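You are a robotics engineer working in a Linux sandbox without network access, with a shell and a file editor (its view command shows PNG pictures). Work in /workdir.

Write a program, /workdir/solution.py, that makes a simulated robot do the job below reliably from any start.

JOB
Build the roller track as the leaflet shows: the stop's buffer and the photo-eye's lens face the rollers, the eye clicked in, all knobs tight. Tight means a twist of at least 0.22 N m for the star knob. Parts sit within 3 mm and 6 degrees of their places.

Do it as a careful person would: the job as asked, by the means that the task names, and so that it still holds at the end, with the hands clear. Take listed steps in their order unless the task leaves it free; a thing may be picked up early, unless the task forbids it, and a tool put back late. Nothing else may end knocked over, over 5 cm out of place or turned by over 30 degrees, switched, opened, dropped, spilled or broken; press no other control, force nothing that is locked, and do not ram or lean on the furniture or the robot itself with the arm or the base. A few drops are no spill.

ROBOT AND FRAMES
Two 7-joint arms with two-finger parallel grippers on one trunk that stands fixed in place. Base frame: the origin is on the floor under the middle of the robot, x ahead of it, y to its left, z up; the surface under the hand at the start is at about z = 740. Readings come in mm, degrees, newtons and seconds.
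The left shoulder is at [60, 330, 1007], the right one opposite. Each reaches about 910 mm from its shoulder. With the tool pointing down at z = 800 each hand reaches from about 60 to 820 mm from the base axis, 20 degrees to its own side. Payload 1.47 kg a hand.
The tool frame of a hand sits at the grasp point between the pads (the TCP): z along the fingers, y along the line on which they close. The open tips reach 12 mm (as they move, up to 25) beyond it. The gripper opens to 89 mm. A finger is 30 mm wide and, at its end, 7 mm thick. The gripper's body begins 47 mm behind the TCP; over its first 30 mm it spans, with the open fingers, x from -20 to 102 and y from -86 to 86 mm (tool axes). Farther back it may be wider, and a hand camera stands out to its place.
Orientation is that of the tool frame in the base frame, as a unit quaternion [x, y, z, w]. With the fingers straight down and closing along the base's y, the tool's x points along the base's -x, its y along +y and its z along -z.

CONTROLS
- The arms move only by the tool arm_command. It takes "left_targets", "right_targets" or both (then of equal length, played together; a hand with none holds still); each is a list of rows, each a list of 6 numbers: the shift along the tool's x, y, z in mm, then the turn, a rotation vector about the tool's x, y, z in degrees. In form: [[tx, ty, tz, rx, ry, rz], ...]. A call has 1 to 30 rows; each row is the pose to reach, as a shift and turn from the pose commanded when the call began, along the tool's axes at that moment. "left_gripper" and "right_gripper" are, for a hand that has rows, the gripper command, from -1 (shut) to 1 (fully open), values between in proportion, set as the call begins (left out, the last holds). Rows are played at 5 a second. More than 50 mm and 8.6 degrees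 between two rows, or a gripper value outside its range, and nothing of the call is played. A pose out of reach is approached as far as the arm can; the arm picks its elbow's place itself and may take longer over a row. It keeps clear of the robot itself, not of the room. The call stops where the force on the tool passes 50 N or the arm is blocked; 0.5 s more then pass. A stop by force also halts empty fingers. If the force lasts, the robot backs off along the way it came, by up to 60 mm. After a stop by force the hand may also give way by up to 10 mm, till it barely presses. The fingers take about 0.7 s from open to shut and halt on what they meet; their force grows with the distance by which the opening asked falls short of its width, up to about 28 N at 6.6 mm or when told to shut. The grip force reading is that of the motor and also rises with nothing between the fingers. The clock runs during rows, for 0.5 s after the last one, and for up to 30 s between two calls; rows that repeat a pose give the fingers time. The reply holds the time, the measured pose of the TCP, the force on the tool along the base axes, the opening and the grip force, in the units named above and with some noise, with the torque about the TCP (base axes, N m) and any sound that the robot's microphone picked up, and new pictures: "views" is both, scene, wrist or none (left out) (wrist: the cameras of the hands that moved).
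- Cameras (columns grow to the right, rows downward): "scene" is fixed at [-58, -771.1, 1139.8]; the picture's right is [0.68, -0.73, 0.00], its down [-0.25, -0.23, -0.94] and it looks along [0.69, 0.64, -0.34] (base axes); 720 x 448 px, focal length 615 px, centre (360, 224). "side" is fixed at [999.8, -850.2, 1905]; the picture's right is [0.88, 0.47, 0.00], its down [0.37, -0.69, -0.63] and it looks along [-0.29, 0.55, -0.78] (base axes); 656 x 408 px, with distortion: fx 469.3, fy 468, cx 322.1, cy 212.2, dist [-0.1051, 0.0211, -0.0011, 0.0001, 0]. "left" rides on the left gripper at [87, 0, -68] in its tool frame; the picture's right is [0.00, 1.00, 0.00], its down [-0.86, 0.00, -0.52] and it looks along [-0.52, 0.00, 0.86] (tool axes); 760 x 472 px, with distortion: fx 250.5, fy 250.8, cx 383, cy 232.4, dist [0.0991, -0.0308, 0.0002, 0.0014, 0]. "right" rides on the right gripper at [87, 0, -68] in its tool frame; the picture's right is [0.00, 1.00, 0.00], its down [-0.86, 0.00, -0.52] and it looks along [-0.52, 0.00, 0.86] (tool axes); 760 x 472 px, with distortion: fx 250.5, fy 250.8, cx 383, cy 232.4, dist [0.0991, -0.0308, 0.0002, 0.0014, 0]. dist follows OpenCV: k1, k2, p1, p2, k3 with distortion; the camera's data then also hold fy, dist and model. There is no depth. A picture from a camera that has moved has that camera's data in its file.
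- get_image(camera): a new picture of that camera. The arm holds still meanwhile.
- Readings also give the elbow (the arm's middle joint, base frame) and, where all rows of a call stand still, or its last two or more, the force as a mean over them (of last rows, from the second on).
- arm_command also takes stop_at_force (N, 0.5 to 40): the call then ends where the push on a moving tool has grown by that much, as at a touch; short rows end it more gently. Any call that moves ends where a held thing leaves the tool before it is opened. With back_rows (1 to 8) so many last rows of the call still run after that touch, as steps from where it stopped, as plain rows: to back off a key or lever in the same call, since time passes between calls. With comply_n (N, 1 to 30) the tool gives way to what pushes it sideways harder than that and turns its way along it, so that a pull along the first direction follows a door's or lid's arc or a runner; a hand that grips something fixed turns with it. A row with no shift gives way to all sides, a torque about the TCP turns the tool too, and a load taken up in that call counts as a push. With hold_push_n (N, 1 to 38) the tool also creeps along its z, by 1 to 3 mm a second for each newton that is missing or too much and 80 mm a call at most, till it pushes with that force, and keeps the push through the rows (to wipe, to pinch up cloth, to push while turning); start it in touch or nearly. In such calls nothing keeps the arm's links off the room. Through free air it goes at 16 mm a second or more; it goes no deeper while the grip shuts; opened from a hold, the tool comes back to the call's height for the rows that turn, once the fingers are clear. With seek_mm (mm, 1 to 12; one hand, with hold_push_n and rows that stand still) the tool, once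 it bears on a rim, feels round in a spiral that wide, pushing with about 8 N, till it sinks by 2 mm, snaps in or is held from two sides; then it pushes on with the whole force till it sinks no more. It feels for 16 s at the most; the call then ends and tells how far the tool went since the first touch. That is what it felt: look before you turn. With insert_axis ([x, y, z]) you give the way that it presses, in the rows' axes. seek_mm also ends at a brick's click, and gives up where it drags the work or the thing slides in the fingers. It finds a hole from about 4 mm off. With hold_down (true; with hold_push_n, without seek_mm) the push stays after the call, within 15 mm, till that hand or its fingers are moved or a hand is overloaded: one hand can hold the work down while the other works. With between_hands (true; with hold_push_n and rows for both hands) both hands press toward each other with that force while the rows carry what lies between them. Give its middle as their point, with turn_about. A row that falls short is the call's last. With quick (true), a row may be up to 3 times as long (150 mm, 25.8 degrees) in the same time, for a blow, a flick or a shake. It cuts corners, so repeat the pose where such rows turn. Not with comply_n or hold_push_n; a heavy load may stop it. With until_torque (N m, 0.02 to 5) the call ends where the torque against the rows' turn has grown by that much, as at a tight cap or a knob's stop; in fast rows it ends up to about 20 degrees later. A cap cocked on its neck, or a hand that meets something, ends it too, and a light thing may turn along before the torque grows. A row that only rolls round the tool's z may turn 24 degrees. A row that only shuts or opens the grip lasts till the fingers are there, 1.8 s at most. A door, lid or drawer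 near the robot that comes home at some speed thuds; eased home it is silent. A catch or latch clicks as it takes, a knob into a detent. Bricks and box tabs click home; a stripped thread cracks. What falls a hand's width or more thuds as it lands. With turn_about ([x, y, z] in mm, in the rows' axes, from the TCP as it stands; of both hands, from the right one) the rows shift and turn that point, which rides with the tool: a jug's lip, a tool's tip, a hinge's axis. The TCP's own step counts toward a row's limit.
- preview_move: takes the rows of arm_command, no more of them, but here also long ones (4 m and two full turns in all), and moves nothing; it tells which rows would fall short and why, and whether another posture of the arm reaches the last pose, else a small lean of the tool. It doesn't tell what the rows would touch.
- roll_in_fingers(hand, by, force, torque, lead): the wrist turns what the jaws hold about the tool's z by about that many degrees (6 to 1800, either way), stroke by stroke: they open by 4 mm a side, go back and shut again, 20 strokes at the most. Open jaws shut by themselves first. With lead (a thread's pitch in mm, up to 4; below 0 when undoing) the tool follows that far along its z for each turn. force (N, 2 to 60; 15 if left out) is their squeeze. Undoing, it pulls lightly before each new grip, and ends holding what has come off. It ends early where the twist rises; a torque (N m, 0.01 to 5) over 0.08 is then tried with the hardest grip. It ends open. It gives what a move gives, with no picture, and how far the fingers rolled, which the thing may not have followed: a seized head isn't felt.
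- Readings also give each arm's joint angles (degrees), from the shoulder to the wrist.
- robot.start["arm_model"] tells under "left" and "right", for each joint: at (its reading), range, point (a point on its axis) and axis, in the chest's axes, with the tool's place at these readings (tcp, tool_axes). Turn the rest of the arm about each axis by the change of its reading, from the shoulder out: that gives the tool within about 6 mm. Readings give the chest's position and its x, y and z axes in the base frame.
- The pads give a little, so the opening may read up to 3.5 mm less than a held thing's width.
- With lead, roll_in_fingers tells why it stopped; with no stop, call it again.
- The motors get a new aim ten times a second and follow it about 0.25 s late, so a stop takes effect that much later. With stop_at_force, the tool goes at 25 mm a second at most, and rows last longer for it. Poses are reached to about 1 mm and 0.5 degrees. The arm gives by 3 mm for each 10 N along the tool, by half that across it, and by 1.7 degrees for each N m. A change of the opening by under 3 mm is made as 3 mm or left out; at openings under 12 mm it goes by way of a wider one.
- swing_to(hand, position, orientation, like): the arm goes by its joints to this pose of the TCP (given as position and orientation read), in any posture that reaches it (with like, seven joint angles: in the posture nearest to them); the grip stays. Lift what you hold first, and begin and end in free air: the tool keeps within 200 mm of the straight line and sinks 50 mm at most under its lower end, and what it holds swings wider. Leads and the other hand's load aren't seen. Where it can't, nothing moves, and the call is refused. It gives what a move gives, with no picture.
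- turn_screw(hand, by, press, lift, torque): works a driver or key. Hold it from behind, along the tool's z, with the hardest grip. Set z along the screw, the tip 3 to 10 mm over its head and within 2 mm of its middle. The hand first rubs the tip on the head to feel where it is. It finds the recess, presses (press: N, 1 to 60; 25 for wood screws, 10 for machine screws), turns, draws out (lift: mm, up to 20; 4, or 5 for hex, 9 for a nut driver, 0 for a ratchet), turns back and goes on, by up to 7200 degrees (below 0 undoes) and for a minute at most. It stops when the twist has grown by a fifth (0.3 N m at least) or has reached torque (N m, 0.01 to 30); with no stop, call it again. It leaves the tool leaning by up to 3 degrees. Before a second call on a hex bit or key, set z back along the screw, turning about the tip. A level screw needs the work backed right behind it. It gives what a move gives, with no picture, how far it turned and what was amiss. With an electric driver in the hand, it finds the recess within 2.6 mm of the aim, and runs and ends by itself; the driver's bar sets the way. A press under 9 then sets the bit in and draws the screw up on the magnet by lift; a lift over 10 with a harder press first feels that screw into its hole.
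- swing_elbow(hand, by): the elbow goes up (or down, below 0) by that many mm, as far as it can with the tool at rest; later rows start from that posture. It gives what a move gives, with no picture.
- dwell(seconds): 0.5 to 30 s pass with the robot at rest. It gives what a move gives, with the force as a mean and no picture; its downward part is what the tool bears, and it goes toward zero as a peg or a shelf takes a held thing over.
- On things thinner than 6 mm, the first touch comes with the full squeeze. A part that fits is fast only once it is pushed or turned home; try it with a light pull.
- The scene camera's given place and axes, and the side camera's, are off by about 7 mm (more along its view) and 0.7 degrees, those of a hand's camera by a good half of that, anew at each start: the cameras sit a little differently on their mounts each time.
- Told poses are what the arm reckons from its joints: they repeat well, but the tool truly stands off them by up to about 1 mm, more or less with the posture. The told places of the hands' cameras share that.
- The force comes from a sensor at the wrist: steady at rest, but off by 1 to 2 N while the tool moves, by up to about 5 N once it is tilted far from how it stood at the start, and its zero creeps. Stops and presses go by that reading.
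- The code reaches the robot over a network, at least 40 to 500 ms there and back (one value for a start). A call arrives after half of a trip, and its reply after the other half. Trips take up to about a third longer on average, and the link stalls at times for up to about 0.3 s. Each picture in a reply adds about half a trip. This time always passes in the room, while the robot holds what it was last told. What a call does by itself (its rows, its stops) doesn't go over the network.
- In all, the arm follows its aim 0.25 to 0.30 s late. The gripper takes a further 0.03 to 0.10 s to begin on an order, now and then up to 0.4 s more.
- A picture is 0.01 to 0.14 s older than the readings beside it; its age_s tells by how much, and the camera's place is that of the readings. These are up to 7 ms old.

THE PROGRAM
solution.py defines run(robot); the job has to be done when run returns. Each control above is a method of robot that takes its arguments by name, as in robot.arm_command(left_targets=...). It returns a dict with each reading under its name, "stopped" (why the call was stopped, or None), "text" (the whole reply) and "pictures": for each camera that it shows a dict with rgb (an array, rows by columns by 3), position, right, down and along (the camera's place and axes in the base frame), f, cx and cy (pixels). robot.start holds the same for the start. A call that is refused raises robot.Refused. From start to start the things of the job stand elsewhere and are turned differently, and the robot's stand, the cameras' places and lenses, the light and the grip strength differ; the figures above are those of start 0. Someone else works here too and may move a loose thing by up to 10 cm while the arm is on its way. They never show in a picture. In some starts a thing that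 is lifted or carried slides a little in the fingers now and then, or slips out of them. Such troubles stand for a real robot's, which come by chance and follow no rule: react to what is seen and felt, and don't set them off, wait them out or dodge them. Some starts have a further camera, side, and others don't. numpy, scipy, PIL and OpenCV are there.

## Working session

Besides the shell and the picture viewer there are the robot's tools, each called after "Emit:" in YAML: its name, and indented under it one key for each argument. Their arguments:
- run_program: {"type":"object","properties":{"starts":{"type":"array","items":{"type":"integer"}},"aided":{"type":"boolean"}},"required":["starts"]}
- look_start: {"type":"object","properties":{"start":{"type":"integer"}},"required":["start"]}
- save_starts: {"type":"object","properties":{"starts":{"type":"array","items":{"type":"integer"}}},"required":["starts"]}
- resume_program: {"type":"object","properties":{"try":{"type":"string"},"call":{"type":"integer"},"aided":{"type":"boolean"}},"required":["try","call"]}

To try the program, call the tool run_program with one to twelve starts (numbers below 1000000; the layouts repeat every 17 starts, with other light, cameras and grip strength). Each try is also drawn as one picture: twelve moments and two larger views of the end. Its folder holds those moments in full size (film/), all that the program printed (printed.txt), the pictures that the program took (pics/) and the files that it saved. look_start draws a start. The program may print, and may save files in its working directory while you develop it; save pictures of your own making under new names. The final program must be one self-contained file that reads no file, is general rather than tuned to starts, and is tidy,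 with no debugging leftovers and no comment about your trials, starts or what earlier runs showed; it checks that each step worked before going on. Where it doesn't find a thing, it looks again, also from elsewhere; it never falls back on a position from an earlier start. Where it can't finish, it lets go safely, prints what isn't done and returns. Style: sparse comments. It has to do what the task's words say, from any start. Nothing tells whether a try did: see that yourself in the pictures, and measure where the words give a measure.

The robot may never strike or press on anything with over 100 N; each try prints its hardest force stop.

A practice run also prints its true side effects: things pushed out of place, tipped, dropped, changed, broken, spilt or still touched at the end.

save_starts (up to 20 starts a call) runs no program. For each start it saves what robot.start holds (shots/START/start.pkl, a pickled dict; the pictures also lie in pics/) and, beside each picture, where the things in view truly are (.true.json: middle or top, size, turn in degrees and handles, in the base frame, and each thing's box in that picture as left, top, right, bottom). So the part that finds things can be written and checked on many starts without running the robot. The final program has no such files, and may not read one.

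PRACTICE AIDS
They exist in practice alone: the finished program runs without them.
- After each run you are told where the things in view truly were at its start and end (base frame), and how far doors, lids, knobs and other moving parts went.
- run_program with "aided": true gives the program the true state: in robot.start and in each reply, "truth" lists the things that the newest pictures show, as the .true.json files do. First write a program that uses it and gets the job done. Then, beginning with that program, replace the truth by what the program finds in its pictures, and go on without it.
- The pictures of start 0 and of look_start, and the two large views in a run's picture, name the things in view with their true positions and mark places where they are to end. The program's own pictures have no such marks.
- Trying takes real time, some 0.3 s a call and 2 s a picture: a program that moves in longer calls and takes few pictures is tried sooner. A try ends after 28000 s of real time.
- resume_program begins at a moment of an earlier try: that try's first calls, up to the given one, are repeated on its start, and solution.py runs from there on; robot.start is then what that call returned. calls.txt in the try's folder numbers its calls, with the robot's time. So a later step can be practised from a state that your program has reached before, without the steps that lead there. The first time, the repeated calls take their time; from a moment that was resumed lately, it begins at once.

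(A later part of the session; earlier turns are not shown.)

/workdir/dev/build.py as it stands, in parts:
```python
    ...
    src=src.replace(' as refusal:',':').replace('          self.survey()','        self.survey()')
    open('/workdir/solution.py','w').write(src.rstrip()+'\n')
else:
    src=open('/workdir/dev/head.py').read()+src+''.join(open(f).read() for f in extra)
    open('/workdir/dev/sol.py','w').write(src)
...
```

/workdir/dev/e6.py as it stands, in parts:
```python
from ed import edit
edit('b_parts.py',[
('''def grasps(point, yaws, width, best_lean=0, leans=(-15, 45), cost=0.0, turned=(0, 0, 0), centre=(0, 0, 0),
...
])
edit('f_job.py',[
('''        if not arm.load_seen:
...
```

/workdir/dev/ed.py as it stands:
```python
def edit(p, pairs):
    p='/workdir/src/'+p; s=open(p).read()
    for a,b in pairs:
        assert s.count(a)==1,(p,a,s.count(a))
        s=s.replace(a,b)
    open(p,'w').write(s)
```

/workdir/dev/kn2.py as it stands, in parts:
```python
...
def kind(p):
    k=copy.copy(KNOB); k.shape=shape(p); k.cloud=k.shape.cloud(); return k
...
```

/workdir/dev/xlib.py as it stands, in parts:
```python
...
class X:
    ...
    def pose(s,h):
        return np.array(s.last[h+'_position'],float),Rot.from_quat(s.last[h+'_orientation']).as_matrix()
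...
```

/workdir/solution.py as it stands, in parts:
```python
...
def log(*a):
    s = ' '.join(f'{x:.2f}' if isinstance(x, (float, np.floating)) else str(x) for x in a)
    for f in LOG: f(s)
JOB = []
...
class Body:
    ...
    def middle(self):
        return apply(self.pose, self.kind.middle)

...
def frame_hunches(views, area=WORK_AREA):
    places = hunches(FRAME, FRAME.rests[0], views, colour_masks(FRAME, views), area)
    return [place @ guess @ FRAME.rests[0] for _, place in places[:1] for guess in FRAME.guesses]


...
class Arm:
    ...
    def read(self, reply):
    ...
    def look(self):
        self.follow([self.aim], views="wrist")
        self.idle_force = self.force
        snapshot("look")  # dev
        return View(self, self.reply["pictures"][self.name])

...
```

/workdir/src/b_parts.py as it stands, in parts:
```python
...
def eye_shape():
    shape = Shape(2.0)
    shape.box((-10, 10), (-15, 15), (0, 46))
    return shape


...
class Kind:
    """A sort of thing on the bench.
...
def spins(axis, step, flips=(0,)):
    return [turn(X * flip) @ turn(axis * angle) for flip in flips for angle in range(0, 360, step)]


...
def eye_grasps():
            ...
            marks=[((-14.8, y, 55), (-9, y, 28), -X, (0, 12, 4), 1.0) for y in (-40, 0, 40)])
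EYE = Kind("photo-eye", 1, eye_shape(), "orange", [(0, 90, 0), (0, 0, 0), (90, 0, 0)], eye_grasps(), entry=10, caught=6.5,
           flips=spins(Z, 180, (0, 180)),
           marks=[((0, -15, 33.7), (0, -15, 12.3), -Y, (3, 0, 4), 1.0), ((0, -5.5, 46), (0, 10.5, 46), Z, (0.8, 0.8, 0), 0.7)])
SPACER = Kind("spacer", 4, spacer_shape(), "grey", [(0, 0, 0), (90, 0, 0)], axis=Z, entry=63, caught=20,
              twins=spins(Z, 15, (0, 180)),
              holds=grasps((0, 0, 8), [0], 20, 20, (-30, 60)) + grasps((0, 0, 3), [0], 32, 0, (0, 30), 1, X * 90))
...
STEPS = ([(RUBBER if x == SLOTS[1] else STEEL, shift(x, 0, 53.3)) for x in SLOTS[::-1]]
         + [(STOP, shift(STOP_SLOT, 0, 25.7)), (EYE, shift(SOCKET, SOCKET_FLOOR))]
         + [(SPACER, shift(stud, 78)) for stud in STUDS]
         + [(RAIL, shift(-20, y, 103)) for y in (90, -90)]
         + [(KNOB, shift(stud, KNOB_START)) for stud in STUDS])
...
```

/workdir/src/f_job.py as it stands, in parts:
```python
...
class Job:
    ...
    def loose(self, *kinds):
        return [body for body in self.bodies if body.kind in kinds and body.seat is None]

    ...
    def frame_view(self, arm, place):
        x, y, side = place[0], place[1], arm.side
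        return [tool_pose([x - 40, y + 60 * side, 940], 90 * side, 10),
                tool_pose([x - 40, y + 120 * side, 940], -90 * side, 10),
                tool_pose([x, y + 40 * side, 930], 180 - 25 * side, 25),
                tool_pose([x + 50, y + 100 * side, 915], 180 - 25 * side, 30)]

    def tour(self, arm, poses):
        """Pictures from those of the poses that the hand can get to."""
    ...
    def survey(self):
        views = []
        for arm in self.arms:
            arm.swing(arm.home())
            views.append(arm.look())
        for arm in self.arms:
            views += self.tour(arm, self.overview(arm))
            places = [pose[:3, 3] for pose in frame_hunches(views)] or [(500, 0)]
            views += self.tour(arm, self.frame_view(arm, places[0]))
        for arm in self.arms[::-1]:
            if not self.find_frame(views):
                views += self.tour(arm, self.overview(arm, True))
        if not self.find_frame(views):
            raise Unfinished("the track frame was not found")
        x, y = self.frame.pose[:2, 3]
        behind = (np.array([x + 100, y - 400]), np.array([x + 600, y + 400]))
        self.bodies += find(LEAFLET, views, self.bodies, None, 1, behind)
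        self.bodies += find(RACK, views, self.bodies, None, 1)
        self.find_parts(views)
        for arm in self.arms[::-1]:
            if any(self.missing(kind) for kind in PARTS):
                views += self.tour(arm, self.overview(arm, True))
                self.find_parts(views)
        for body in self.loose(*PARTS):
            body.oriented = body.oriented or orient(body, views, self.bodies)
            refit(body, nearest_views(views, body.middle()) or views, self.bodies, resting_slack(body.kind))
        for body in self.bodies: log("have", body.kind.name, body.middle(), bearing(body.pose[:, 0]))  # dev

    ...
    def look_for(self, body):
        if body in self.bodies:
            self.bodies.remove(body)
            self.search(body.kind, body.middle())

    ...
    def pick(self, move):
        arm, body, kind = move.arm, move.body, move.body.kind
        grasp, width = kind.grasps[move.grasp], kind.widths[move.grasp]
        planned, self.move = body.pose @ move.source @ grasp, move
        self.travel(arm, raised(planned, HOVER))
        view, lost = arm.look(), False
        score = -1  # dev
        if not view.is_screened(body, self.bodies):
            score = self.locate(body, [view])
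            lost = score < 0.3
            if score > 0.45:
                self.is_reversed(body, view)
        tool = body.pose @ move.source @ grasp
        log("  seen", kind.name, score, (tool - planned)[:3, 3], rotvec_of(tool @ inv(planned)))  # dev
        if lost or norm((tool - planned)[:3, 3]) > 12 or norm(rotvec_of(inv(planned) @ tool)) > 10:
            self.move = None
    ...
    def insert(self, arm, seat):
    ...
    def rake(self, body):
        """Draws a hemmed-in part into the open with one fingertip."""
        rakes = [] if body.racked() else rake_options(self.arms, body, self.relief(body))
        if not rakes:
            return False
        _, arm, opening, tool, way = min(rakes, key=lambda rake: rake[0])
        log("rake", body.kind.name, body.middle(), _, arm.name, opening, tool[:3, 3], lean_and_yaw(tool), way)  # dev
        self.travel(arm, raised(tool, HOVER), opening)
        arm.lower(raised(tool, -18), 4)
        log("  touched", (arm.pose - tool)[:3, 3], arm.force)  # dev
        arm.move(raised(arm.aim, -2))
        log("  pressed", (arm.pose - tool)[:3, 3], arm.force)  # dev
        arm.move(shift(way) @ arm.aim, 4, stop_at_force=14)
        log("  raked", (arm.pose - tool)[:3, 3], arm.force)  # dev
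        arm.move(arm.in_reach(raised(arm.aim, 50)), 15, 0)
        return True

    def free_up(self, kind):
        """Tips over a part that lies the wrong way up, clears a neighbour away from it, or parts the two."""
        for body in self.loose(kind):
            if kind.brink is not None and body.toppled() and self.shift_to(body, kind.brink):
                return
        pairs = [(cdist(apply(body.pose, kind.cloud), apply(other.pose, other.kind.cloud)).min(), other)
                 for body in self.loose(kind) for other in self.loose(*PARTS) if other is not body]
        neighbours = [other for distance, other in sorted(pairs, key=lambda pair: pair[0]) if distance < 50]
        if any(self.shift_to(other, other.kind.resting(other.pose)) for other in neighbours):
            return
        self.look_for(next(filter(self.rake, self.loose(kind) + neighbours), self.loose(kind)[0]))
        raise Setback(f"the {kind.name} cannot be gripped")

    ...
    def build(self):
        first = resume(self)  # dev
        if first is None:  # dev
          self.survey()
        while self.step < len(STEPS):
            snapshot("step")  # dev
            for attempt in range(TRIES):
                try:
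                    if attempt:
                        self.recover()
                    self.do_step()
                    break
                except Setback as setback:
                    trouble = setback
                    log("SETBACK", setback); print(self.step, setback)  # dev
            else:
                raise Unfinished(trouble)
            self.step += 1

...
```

Emit:
run_program:
  starts: [176,179,180,183,184]

```text
start 176: the program ran to its end; ended at 656 s after 316 calls; force stops 0; side effects: none; picture: runs/024_start176/film.png
truly, at the start (base frame, mm): track frame middle [621.0, 12.0, 802.0], turned -94.0 degrees; steel roller middle [591.0, 338.0, 770.0], turned -15.0 degrees; rubber roller middle [706.0, 306.0, 770.0], turned -15.0 degrees; steel roller middle [475.0, 370.0, 770.0], turned -15.0 degrees; steel roller middle [648.0, 322.0, 770.0], turned -15.0 degrees; steel roller middle [533.0, 354.0, 770.0], turned -15.0 degrees; end stop middle [409.0, -71.0, 773.0], turned -4.0 degrees; guide rail middle [566.0, -246.0, 749.0], turned 5.0 degrees; spacer middle [743.0, -400.0, 756.0], turned -146.0 degrees; spacer middle [659.0, -195.0, 756.0], turned -175.0 degrees; guide rail middle [567.0, -321.0, 749.0], turned -6.0 degrees; spacer middle [439.0, -437.0, 756.0], turned -178.0 degrees; spacer middle [397.0, -275.0, 756.0], turned -75.0 degrees; photo-eye middle [847.0, -272.0, 750.0], turned -74.0 degrees; star knob middle [691.0, -486.0, 755.0], turned -139.0 degrees; star knob middle [558.0, -414.0, 755.0], turned 133.0 degrees
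truly, at the end (base frame, mm): track frame middle [621.0, 12.0, 802.0], turned -94.0 degrees; steel roller middle [591.0, -86.0, 793.0], turned -94.0 degrees; rubber roller middle [602.0, 94.0, 793.0], turned -93.0 degrees; steel roller middle [607.0, 154.0, 793.0], turned -94.0 degrees; steel roller middle [596.0, -26.0, 793.0], turned 86.0 degrees; steel roller middle [600.0, 33.0, 793.0], turned 86.0 degrees; end stop middle [409.0, -71.0, 773.0], turned -4.0 degrees; guide rail middle [610.0, -540.0, 749.0], turned 0.0 degrees; spacer middle [743.0, -400.0, 756.0], turned -146.0 degrees; spacer middle [446.0, -541.0, 756.0], turned 110.0 degrees; guide rail middle [571.0, -256.0, 749.0], turned 5.0 degrees; spacer middle [439.0, -437.0, 756.0], turned -178.0 degrees; spacer middle [656.0, -360.0, 756.0], turned -105.0 degrees; photo-eye middle [847.0, -272.0, 750.0], turned -74.0 degrees; star knob middle [691.0, -486.0, 755.0], turned -139.0 degrees; star knob middle [558.0, -414.0, 755.0], turned 133.0 degrees
0 the steel roller slipped out
1 the steel roller slipped out
2 the steel roller slipped out
3 the rubber roller slipped out
5 the fingers met something
5 the guide rail cannot be gripped
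rails parted

start 179: the program ran to its end; ended at 450 s after 208 calls; force stops 0; side effects: none; picture: runs/024_start179/film.png
truly, at the start (base frame, mm): track frame middle [524.0, 120.0, 802.0], turned -89.0 degrees; steel roller middle [471.0, 473.0, 770.0], turned 1.0 degrees; rubber roller middle [668.0, 516.0, 759.0], turned 160.0 degrees; steel roller middle [351.0, 472.0, 770.0], turned 1.0 degrees; steel roller middle [531.0, 474.0, 770.0], turned 1.0 degrees; steel roller middle [411.0, 473.0, 770.0], turned 1.0 degrees; end stop middle [330.0, 198.0, 773.0], turned 15.0 degrees; guide rail middle [453.0, -127.0, 749.0], turned 8.0 degrees; spacer middle [383.0, -271.0, 756.0], turned -165.0 degrees; spacer middle [547.0, -403.0, 756.0], turned -113.0 degrees; guide rail middle [462.0, -210.0, 749.0], turned -9.0 degrees; spacer middle [732.0, -406.0, 756.0], turned -148.0 degrees; spacer middle [327.0, -322.0, 756.0], turned 19.0 degrees; photo-eye middle [576.0, -285.0, 750.0], turned -8.0 degrees; star knob middle [404.0, -332.0, 755.0], turned -158.0 degrees; star knob middle [472.0, -316.0, 755.0], turned 101.0 degrees
truly, at the end (base frame, mm): track frame middle [524.0, 120.0, 802.0], turned -89.0 degrees; steel roller middle [501.0, 140.0, 793.0], turned 91.0 degrees; rubber roller middle [498.0, 200.0, 793.0], turned -89.0 degrees; steel roller middle [502.0, 19.0, 793.0], turned -89.0 degrees; steel roller middle [502.0, 79.0, 793.0], turned 91.0 degrees; steel roller middle [498.0, 259.0, 793.0], turned -89.0 degrees; end stop middle [330.0, 198.0, 773.0], turned 15.0 degrees; guide rail middle [453.0, -127.0, 749.0], turned 8.0 degrees; spacer middle [383.0, -271.0, 756.0], turned -165.0 degrees; spacer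 middle [547.0, -403.0, 756.0], turned -113.0 degrees; guide rail middle [393.0, -235.0, 749.0], turned -9.0 degrees; spacer middle [732.0, -406.0, 756.0], turned -148.0 degrees; spacer middle [327.0, -322.0, 756.0], turned 19.0 degrees; photo-eye middle [576.0, -285.0, 750.0], turned -8.0 degrees; star knob middle [404.0, -332.0, 755.0], turned -158.0 degrees; star knob middle [472.0, -316.0, 755.0], turned 101.0 degrees
0 the steel roller slipped out
1 the steel roller slipped out
2 the steel roller slipped out
3 the rubber roller slipped out
Stopped, as the fingers met something. Not done: end stop, photo-eye, spacer, spacer, spacer, spacer, guide rail, guide rail, star knob, star knob, star knob, star knob

start 180: the program ran to its end; ended at 589 s after 262 calls; force stops 0; side effects: none; picture: runs/024_start180/film.png
truly, at the start (base frame, mm): track frame middle [547.0, -73.0, 802.0], turned -95.0 degrees; steel roller middle [417.0, 227.0, 759.0], turned -3.0 degrees; rubber roller middle [727.0, 280.0, 770.0], turned -8.0 degrees; steel roller middle [489.0, 314.0, 770.0], turned -8.0 degrees; steel roller middle [667.0, 288.0, 770.0], turned -8.0 degrees; steel roller middle [548.0, 306.0, 770.0], turned -8.0 degrees; end stop middle [379.0, -50.0, 773.0], turned 0.0 degrees; guide rail middle [499.0, -284.0, 749.0], turned 1.0 degrees; spacer middle [339.0, -129.0, 756.0], turned 111.0 degrees; spacer middle [472.0, -571.0, 756.0], turned 128.0 degrees; guide rail middle [513.0, -346.0, 749.0], turned 3.0 degrees; spacer middle [775.0, -387.0, 756.0], turned 91.0 degrees; spacer middle [401.0, -590.0, 756.0], turned -135.0 degrees; photo-eye middle [492.0, -465.0, 750.0], turned -66.0 degrees; star knob middle [628.0, -560.0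, 755.0], turned -110.0 degrees; star knob middle [605.0, -450.0, 755.0], turned 108.0 degrees
truly, at the end (base frame, mm): track frame middle [547.0, -73.0, 802.0], turned -95.0 degrees; steel roller middle [536.0, 68.0, 793.0], turned 85.0 degrees; rubber roller middle [530.0, 8.0, 793.0], turned -95.0 degrees; steel roller middle [520.0, -111.0, 793.0], turned -95.0 degrees; steel roller middle [515.0, -171.0, 793.0], turned -95.0 degrees; steel roller middle [526.0, -51.0, 793.0], turned -95.0 degrees; end stop middle [379.0, -50.0, 773.0], turned 0.0 degrees; guide rail middle [499.0, -268.0, 749.0], turned 1.0 degrees; spacer middle [339.0, -129.0, 756.0], turned 111.0 degrees; spacer middle [472.0, -571.0, 756.0], turned 128.0 degrees; guide rail middle [581.0, -360.0, 749.0], turned 0.0 degrees; spacer middle [775.0, -387.0, 756.0], turned 91.0 degrees; spacer middle [401.0, -590.0, 756.0], turned -135.0 degrees; photo-eye middle [492.0, -465.0, 750.0], turned -66.0 degrees; star knob middle [628.0, -560.0, 755.0], turned -110.0 degrees; star knob middle [605.0, -450.0, 755.0], turned 108.0 degrees
0 the steel roller slipped out
1 the steel roller slipped out
2 the steel roller slipped out
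3 the rubber roller slipped out
5 the guide rail cannot be gripped
rails parted

start 183: the program ran to its end; ended at 628 s after 275 calls; force stops 0; side effects: none; picture: runs/024_start183/film.png
truly, at the start (base frame, mm): track frame middle [640.0, 131.0, 802.0], turned -91.0 degrees; steel roller middle [561.0, 455.0, 770.0], turned -4.0 degrees; rubber roller middle [761.0, 381.0, 762.0], turned 76.0 degrees; steel roller middle [441.0, 463.0, 770.0], turned -4.0 degrees; steel roller middle [621.0, 451.0, 770.0], turned -4.0 degrees; steel roller middle [809.0, 488.0, 759.0], turned 150.0 degrees; end stop middle [427.0, 142.0, 773.0], turned 3.0 degrees; guide rail middle [631.0, -86.0, 749.0], turned 3.0 degrees; spacer middle [678.0, -249.0, 756.0], turned -76.0 degrees; spacer middle [608.0, -385.0, 756.0], turned -96.0 degrees; guide rail middle [570.0, -174.0, 749.0], turned -15.0 degrees; spacer middle [405.0, -228.0, 756.0], turned 124.0 degrees; spacer middle [780.0, -190.0, 756.0], turned -61.0 degrees; photo-eye middle [686.0, -440.0, 750.0], turned 46.0 degrees; star knob middle [430.0, -49.0, 755.0], turned 74.0 degrees; star knob middle [735.0, -261.0, 755.0], turned 166.0 degrees
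truly, at the end (base frame, mm): track frame middle [640.0, 131.0, 802.0], turned -91.0 degrees; steel roller middle [617.0, 152.0, 793.0], turned -91.0 degrees; rubber roller middle [617.0, 212.0, 793.0], turned 89.0 degrees; steel roller middle [615.0, 32.0, 793.0], turned -91.0 degrees; steel roller middle [619.0, 271.0, 793.0], turned -91.0 degrees; steel roller middle [616.0, 92.0, 793.0], turned -91.0 degrees; end stop middle [427.0, 142.0, 773.0], turned 3.0 degrees; guide rail middle [445.0, -135.0, 749.0], turned -90.0 degrees; spacer middle [678.0, -249.0, 756.0], turned -76.0 degrees; spacer middle [608.0, -385.0, 756.0], turned -96.0 degrees; guide rail middle [636.0, -110.0, 749.0], turned 2.0 degrees; spacer middle [405.0, -228.0, 756.0], turned 124.0 degrees; spacer middle [780.0, -190.0, 756.0], turned -61.0 degrees; photo-eye middle [686.0, -440.0, 750.0], turned 46.0 degrees; star knob middle [505.0, -210.0, 755.0], turned 75.0 degrees; star knob middle [735.0, -261.0, 755.0], turned 166.0 degrees
0 the steel roller slipped out
1 the steel roller slipped out
2 the steel roller slipped out
3 the rubber roller slipped out
5 the guide rail cannot be gripped
rails parted

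start 184: the program ran to its end; ended at 490 s after 211 calls; force stops 0; side effects: none; picture: runs/024_start184/film.png
truly, at the start (base frame, mm): track frame middle [664.0, 112.0, 802.0], turned -85.0 degrees; steel roller middle [650.0, 471.0, 770.0], turned 22.0 degrees; rubber roller middle [761.0, 516.0, 770.0], turned 22.0 degrees; steel roller middle [538.0, 425.0, 770.0], turned 22.0 degrees; steel roller middle [705.0, 493.0, 770.0], turned 22.0 degrees; steel roller middle [594.0, 448.0, 770.0], turned 22.0 degrees; end stop middle [469.0, 96.0, 773.0], turned 2.0 degrees; guide rail middle [689.0, -123.0, 749.0], turned 5.0 degrees; spacer middle [473.0, -77.0, 756.0], turned 69.0 degrees; spacer middle [469.0, -380.0, 756.0], turned -30.0 degrees; guide rail middle [660.0, -198.0, 749.0], turned -2.0 degrees; spacer middle [607.0, -245.0, 756.0], turned -174.0 degrees; spacer middle [899.0, -346.0, 756.0], turned 18.0 degrees; photo-eye middle [905.0, -188.0, 750.0], turned 147.0 degrees; star knob middle [457.0, -239.0, 755.0], turned -172.0 degrees; star knob middle [602.0, -378.0, 755.0], turned -15.0 degrees
truly, at the end (base frame, mm): track frame middle [664.0, 112.0, 802.0], turned -85.0 degrees; steel roller middle [639.0, 129.0, 793.0], turned 95.0 degrees; rubber roller middle [632.0, 189.0, 793.0], turned 95.0 degrees; steel roller middle [650.0, 10.0, 793.0], turned 96.0 degrees; steel roller middle [645.0, 69.0, 793.0], turned 95.0 degrees; steel roller middle [628.0, 249.0, 793.0], turned -84.0 degrees; end stop middle [469.0, 96.0, 773.0], turned 2.0 degrees; guide rail middle [689.0, -121.0, 749.0], turned 4.0 degrees; spacer middle [473.0, -77.0, 756.0], turned 69.0 degrees; spacer middle [469.0, -380.0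, 756.0], turned -30.0 degrees; guide rail middle [659.0, -159.0, 749.0], turned 3.0 degrees; spacer middle [607.0, -245.0, 756.0], turned -174.0 degrees; spacer middle [899.0, -346.0, 756.0], turned 18.0 degrees; photo-eye middle [905.0, -188.0, 750.0], turned 147.0 degrees; star knob middle [457.0, -239.0, 755.0], turned -172.0 degrees; star knob middle [602.0, -378.0, 755.0], turned -15.0 degrees
0 the steel roller slipped out
1 the steel roller slipped out
2 the steel roller slipped out
3 the rubber roller slipped out
Stopped, as the guide rail slipped out. Not done: end stop, photo-eye, spacer, spacer, spacer, spacer, guide rail, guide rail, star knob, star knob, star knob, star knob
```

```bash
cd /workdir; for r in 176 180 183; do echo == $r; grep -E "STAGED|rake|touched|pressed|rail move|shift|SETBACK|search|inspected guide|stage" runs/024_start$r/log.txt | sed -n '/stage /,$p' | sed 's/  */ /g' | cut -c1-190; done; grep -hE "rake |search (steel|rubber)" runs/024_start1*/log.txt | sed 's/  */ /g' | cut -c1-110
```

```text
== 176
[200 435] stage 8.38
[224 479] inspected guide rail [ 571.54 -295.45 749.27] [0. 0. 0.]
[224 479] inspected guide rail [ 570.5 -255.09 749.12] [ 4.31 -9.27 -0.15]
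[224 479] STAGED [ -2.32 -40.3 0.15]
[224 479] rail move 25.74
[229 494] SETBACK the fingers met something
[239 509] inspected guide rail [ 565.71 -228.6 749.19] [-5.82 66.85 -0.08]
[239 509] inspected guide rail [ 570.64 -255.03 749.2 ] [0.3 0.14 0.07]
[239 509] rail move inf
[239 509] shift spacer right 10.51 [ 445. -540. 756.]
[255 541] rail move inf
[255 541] shift spacer right 7.27 [ 550. -330. 756.]
[268 564] rail move inf
[268 564] shift spacer right 7.18 [ 655. -360. 756.]
[281 586] rail move inf
[281 586] rake guide rail [ 565.71 -228.6 749.19] 6.25 right 34 [ 564.62 -215.65 785.63] (array([ 0., -0., 0.]), np.float64(-175.16540688763203)) [-1.69 19.93 0. ]
[283 593] touched [ 0.28 0.45 -3.03] [0.7 0.1 1.6]
[284 594] pressed [ 0.28 0.55 -3.13] [-1.3 0. 4.8]
[285 596] raked [-1.02 19.85 -3.03] [-0.1 -0.7 4.8]
[292 608] inspected guide rail [ 570.61 -255.25 749.25] [-0.04 -0.22 0.04]
[292 608] search guide rail [ 566.36 -212.35 749.05] [ 0. -0. -2.] None 0.93
[292 608] SETBACK the guide rail cannot be gripped
[302 628] inspected guide rail [ 570.33 -254.86 749.3 ] [-0.28 0.39 0.06]
[302 628] inspected guide rail [ 565.97 -212. 749.09] [-0.39 0.35 0.04]
[302 628] rail move 13.69
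== 180
[199 454] stage 9.31
[223 500] inspected guide rail [ 500.95 -293.61 749.16] [ 2.28 -9.43 -0.06]
[223 500] inspected guide rail [ 498.54 -267.3 749.2 ] [-1.43 66.46 -0.03]
[223 500] STAGED [-1.86 26.35 0.04]
[223 500] rail move inf
[223 500] rake guide rail [ 500.95 -293.61 749.16] 6.25 right 34 [ 501.23 -306.6 785.59] (array([ 0., -0., 0.]), np.float64(-178.7969454557953)) [ 0.42 -20. 0. ]
[226 519] touched [ 0.27 -0.2 -2.99] [ 0.4 -0.2 0.1]
[227 520] pressed [ 0.07 -0.1 -3.09] [-1.5 -0.6 4.3]
[228 522] raked [ 0.97 -18.7 -3.19] [-0.6 1.4 3.8]
[236 537] inspected guide rail [ 498.41 -267.68 749.26] [-0.13 -0.37 0.06]
[236 537] search guide rail [ 501.15 -313.58 749.07] [ -0. 0. 176.] None 0.90
[236 537] SETBACK the guide rail cannot be gripped
[246 559] inspected guide rail [ 498.44 -267.5 749.33] [0.03 0.18 0.07]
[246 559] inspected guide rail [ 501.13 -313.52 749.14] [-0.02 0.05 0.07]
[246 559] rail move 9.93
== 183
[197 446] stage 9.35
[221 493] inspected guide rail [635.05 -97.31 749.09] [ 3.54 -10.55 -0.06]
[221 493] inspected guide rail [630.99 -71.26 749.1 ] [-3.79 65.35 -0.06]
[221 493] STAGED [-2.75 26.22 0.01]
[221 493] rail move inf
[221 493] shift star knob left 7.30 [ 504.21 -210. 740. ]
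[235 529] rail move inf
[235 529] rake guide rail [635.05 -97.31 749.09] 6.25 right 34 [ 635.71 -110.29 785.51] (array([ 0., -0., 0.]), np.float64(-177.10550430338)) [ 1.01 -19.97 0. ]
[238 542] touched [-0.91 -0.31 -2.61] [0. 0.2 0.4]
[239 544] pressed [ 0.09 0.69 -2.61] [-0.6 -0.4 3. ]
[240 546] raked [ 0.69 -18.11 -3.01] [-0.3 1.5 3.1]
[248 560] inspected guide rail [631.03 -71. 749.16] [0.04 0.26 0.06]
[248 560] search guide rail [ 636.58 -115.09 749.07] [-0. -0. 2.] None 0.92
[248 560] SETBACK the guide rail cannot be gripped
[257 581] inspected guide rail [630.93 -70.75 749.17] [-0.1 0.25 0.01]
[257 581] inspected guide rail [ 636.43 -114.81 749.09] [-0.15 0.28 0.02]
[257 581] rail move 11.37
[54 136] search steel roller [530.71 354.55 771.03] [ -0. -1. 166.] None 0.62
[93 221] search steel roller [659.92 318.92 779.37] [ -0. -0. 165.] None 0.62
[130 297] search steel roller [473.66 370.53 771.09] [ -0. -0. 165.] None 0.69
[168 372] search rubber roller [705.25 308.54 770.64] [ -0. -0. 165.] None 0.85
[281 586] rake guide rail [ 565.71 -228.6 749.19] 6.25 right 34 [ 564.62 -215.65 785.63] (array([ 0., -0., 0.]
[54 140] search steel roller [529.98 475.07 770.86] [-0. 0. 1.] None 0.76
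[93 218] search steel roller [411.25 472.82 770.6 ] [-0. 0. 1.] None 0.75
[131 294] search steel roller [447.72 474.14 780.39] [0. 0. 1.] None 0.81
[168 371] search rubber roller [731.87 496.49 759.85] [ 0. 0. 166.] None 0.89
[54 146] search steel roller [654.52 291.05 780.38] [ 0. 0. 171.] None 0.86
[90 225] search steel roller [567.97 303.35 780.15] [ 0. 0. 172.] None 0.82
[130 310] search steel roller [547.39 306.07 770.78] [ -0. -0. 172.] None 0.84
[167 386] search rubber roller [746.37 277.39 780.63] [ -0. -0. 172.] None 0.89
[223 500] rake guide rail [ 500.95 -293.61 749.16] 6.25 right 34 [ 501.23 -306.6 785.59] (array([ 0., -0., 0.]
[55 149] search steel roller [420.69 464.47 779.02] [ -0. -0. 177.] None 0.75
[93 232] search steel roller [827.67 488.58 759.44] [ -0. -0. 149.] None 0.63
[129 306] search steel roller [561.31 456.31 770. ] [ 0. 0. 176.] None 0.79
[165 378] search rubber roller [770.49 481.43 762.54] [ 1. 1. 68.] None 0.86
[235 529] rake guide rail [635.05 -97.31 749.09] 6.25 right 34 [ 635.71 -110.29 785.51] (array([ 0., -0., 0.])
[54 147] search steel roller [523.5 418.7 779.57] [-0. -0. 21.] None 0.76
[91 231] search steel roller [604.22 452.39 779.76] [-0. -0. 23.] None 0.73
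[129 314] search steel roller [593.59 448.84 769.99] [-0. -0. 22.] None 0.77
[166 394] search rubber roller [777.66 521.63 780.14] [-0. -0. 22.] None 0.86
```

```bash
cd /workdir/dev && cat > /tmp/e2.py <<'E'
import sys; sys.path.insert(0,'/workdir/dev')
from ed import edit
edit('f_job.py',[
('''        self.look_for(next(filter(self.rake, self.loose(kind) + neighbours), self.loose(kind)[0]))
''','''        for body in self.loose(kind) + neighbours:
            if self.rake(body):
                break
        else:
            body = self.loose(kind)[0]
        self.look_for(body)
'''),
('''            places = [pose[:3, 3] for pose in frame_hunches(views)] or [(500, 0)]
            views += self.tour(arm, self.frame_view(arm, places[0]))
''','''            for hunch in frame_hunches(views)[:1]:
                views += self.tour(arm, self.frame_view(arm, hunch[:3, 3]))
'''),
('''        _, arm, opening, tool, way = min(rakes, key=lambda rake: rake[0])
        log("rake", body.kind.name, body.middle(), _, arm.name''','''        arm, opening, tool, way = min(rakes, key=lambda rake: rake[0])[1:]
        log("rake", body.kind.name, body.middle(), arm.name'''),
('''        view, lost = arm.look(), False
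        score = -1  # dev
''','''        view, lost = arm.look(), False
        score = -1  # dev
'''),
])
E
python3 /tmp/e2.py && cd .. && rm -rf src_025 && cp -r src src_025 && python3 dev/build.py final && cat > dev/chk.py <<'E'
import ast,re,builtins,collections
s=open('/workdir/solution.py').read(); t=ast.parse(s)
print(len(s.split('\n')),'lines; longest',max(map(len,s.split('\n'))))
print('leftovers:',re.findall(r'\b(log\(|snapshot|mischief|resume|JOB|open\(|# dev|truth|pickle)',re.sub(r'np\.log\(','',s)))
loads=collections.Counter(n.id for n in ast.walk(t) if isinstance(n,ast.Name) and isinstance(n.ctx,ast.Load))
attrs=collections.Counter(n.attr for n in ast.walk(t) if isinstance(n,ast.Attribute) and isinstance(n.ctx,ast.Load))
defs={n.name for n in ast.walk(t) if isinstance(n,(ast.FunctionDef,ast.ClassDef))}
print('unused defs',[d for d in defs if not loads[d] and not attrs[d]])
print('unused globals',[n.id for st in t.body if isinstance(st,ast.Assign) for n in ast.walk(st) if isinstance(n,ast.Name) and isinstance(n.ctx,ast.Store) and not loads[n.id]])
print('unused attrs',{n.attr for n in ast.walk(t) if isinstance(n,ast.Attribute) and isinstance(n.ctx,ast.Store) and not attrs[n.attr]})
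imp=[(a.asname or a.name) for n in ast.walk(t) if isinstance(n,(ast.Import,ast.ImportFrom)) for a in n.names]
print('unused imports',[i for i in imp if not loads[i]])
stores={n.id for n in ast.walk(t) if isinstance(n,ast.Name) and isinstance(n.ctx,ast.Store)}|{a.arg for a in ast.walk(t) if isinstance(a,ast.arg)}|{h.name for h in ast.walk(t) if isinstance(h,ast.ExceptHandler)}
print('undefined',[n for n in loads if n not in stores|defs|set(imp) and not hasattr(builtins,n)])
for f in ast.walk(t):
    if isinstance(f,ast.FunctionDef):
        L={n.id for n in ast.walk(f) if isinstance(n,ast.Name) and isinstance(n.ctx,ast.Load)}
        u={n.id for n in ast.walk(f) if isinstance(n,ast.Name) and isinstance(n.ctx,ast.Store)}|{a.arg for a in f.args.args}
        u={x for x in u-L if x not in('_','self')}
        if u: print('unused local in',f.name,u)
print([l.strip() for l in s.split('\n') if '#' in l and '-----' not in l])
print([i+1 for i,l in enumerate(s.split('\n')) if len(l)>125])
E
python3 dev/chk.py; grep -n "def build" -A22 solution.py; tail -12 solution.py
```

```text
1872 lines; longest 127
leftovers: []
unused defs ['__init__', 'run']
unused globals []
unused attrs set()
unused imports []
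undefined []
['# Along the track x runs toward the stop and y toward the photo-eye; z is up from the bench.', '# Where on the pads a part is taken: offset across the finger, depth from its tip, and cost.', "# Most of the frame's edges also fit when it is taken end for end, or one slot along."]
[396]
1834:    def build(self):
1835-        self.survey()
1836-        while self.step < len(STEPS):
1837-            for attempt in range(TRIES):
1838-                try:
1839-                    if attempt:
1840-                        self.recover()
1841-                    self.do_step()
1842-                    break
1843-                except Setback as setback:
1844-                    trouble = setback
1845-            else:
1846-                raise Unfinished(trouble)
1847-            self.step += 1
1848-
1849-    def retire(self):
1850-        """Leaves the hands empty and clear of the work."""
1851-        arm = self.working
1852-        for _ in range(3):
1853-            with suppress(Setback):
1854-                if self.step < len(STEPS):
1855-                    self.empty_hand()
1856-                return self.park(arm)
                self.let_go(arm)
            arm.move(arm.in_reach(raised(arm.aim, max(1000 - arm.aim[2, 3], 0))))


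def run(robot):
    job = Job(robot)
    try:
        job.build()
    except (Unfinished, Setback) as trouble:
        print(f"Stopped, as {trouble}. Not done:", ", ".join(kind.name for kind, _ in STEPS[job.step:]))
    if job.working:
        job.retire()
```

```bash
cd /workdir/dev && sed -n 394,397p ../solution.py && cat > /tmp/e3.py <<'E'
import sys; sys.path.insert(0,'/workdir/dev')
from ed import edit
edit('b_parts.py',[
('''EYE = Kind("photo-eye", 1, eye_shape(), "orange", [(0, 90, 0), (0, 0, 0), (90, 0, 0)], eye_grasps(), entry=10, caught=6.5,
           flips=spins(Z, 180, (0, 180)),
           marks=[((0, -15, 33.7), (0, -15, 12.3), -Y, (3, 0, 4), 1.0), ((0, -5.5, 46), (0, 10.5, 46), Z, (0.8, 0.8, 0), 0.7)])
''','''EYE = Kind("photo-eye", 1, eye_shape(), "orange", [(0, 90, 0), (0, 0, 0), (90, 0, 0)], eye_grasps(),
           entry=10, caught=6.5, flips=spins(Z, 180, (0, 180)),
           marks=[((0, -15, 33.7), (0, -15, 12.3), -Y, (3, 0, 4), 1.0),
                  ((0, -5.5, 46), (0, 10.5, 46), Z, (0.8, 0.8, 0), 0.7)])
''')])
edit('f_job.py',[
('''                    log("SETBACK", setback); print(self.step, setback)  # dev
''','''                    print(f"Step {self.step + 1} of {len(STEPS)}: {setback}.")
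                    log("SETBACK", setback)  # dev
''')])
E
python3 /tmp/e3.py && cd .. && rm -rf src_025 && cp -r src src_025 && python3 dev/build.py final && python3 dev/chk.py && md5sum solution.py
```

```text
EYE = Kind("photo-eye", 1, eye_shape(), "orange", [(0, 90, 0), (0, 0, 0), (90, 0, 0)], eye_grasps(), entry=10, caught=6.5,
           flips=spins(Z, 180, (0, 180)),
           marks=[((0, -15, 33.7), (0, -15, 12.3), -Y, (3, 0, 4), 1.0), ((0, -5.5, 46), (0, 10.5, 46), Z, (0.8, 0.8, 0), 0.7)])
SPACER = Kind("spacer", 4, spacer_shape(), "grey", [(0, 0, 0), (90, 0, 0)], axis=Z, entry=63, caught=20,
1874 lines; longest 125
leftovers: []
unused defs ['run', '__init__']
unused globals []
unused attrs set()
unused imports []
undefined []
['# Along the track x runs toward the stop and y toward the photo-eye; z is up from the bench.', '# Where on the pads a part is taken: offset across the finger, depth from its tip, and cost.', "# Most of the frame's edges also fit when it is taken end for end, or one slot along."]
[]
63822cea53c4a9ad03e1a38c5713b195  solution.py
```

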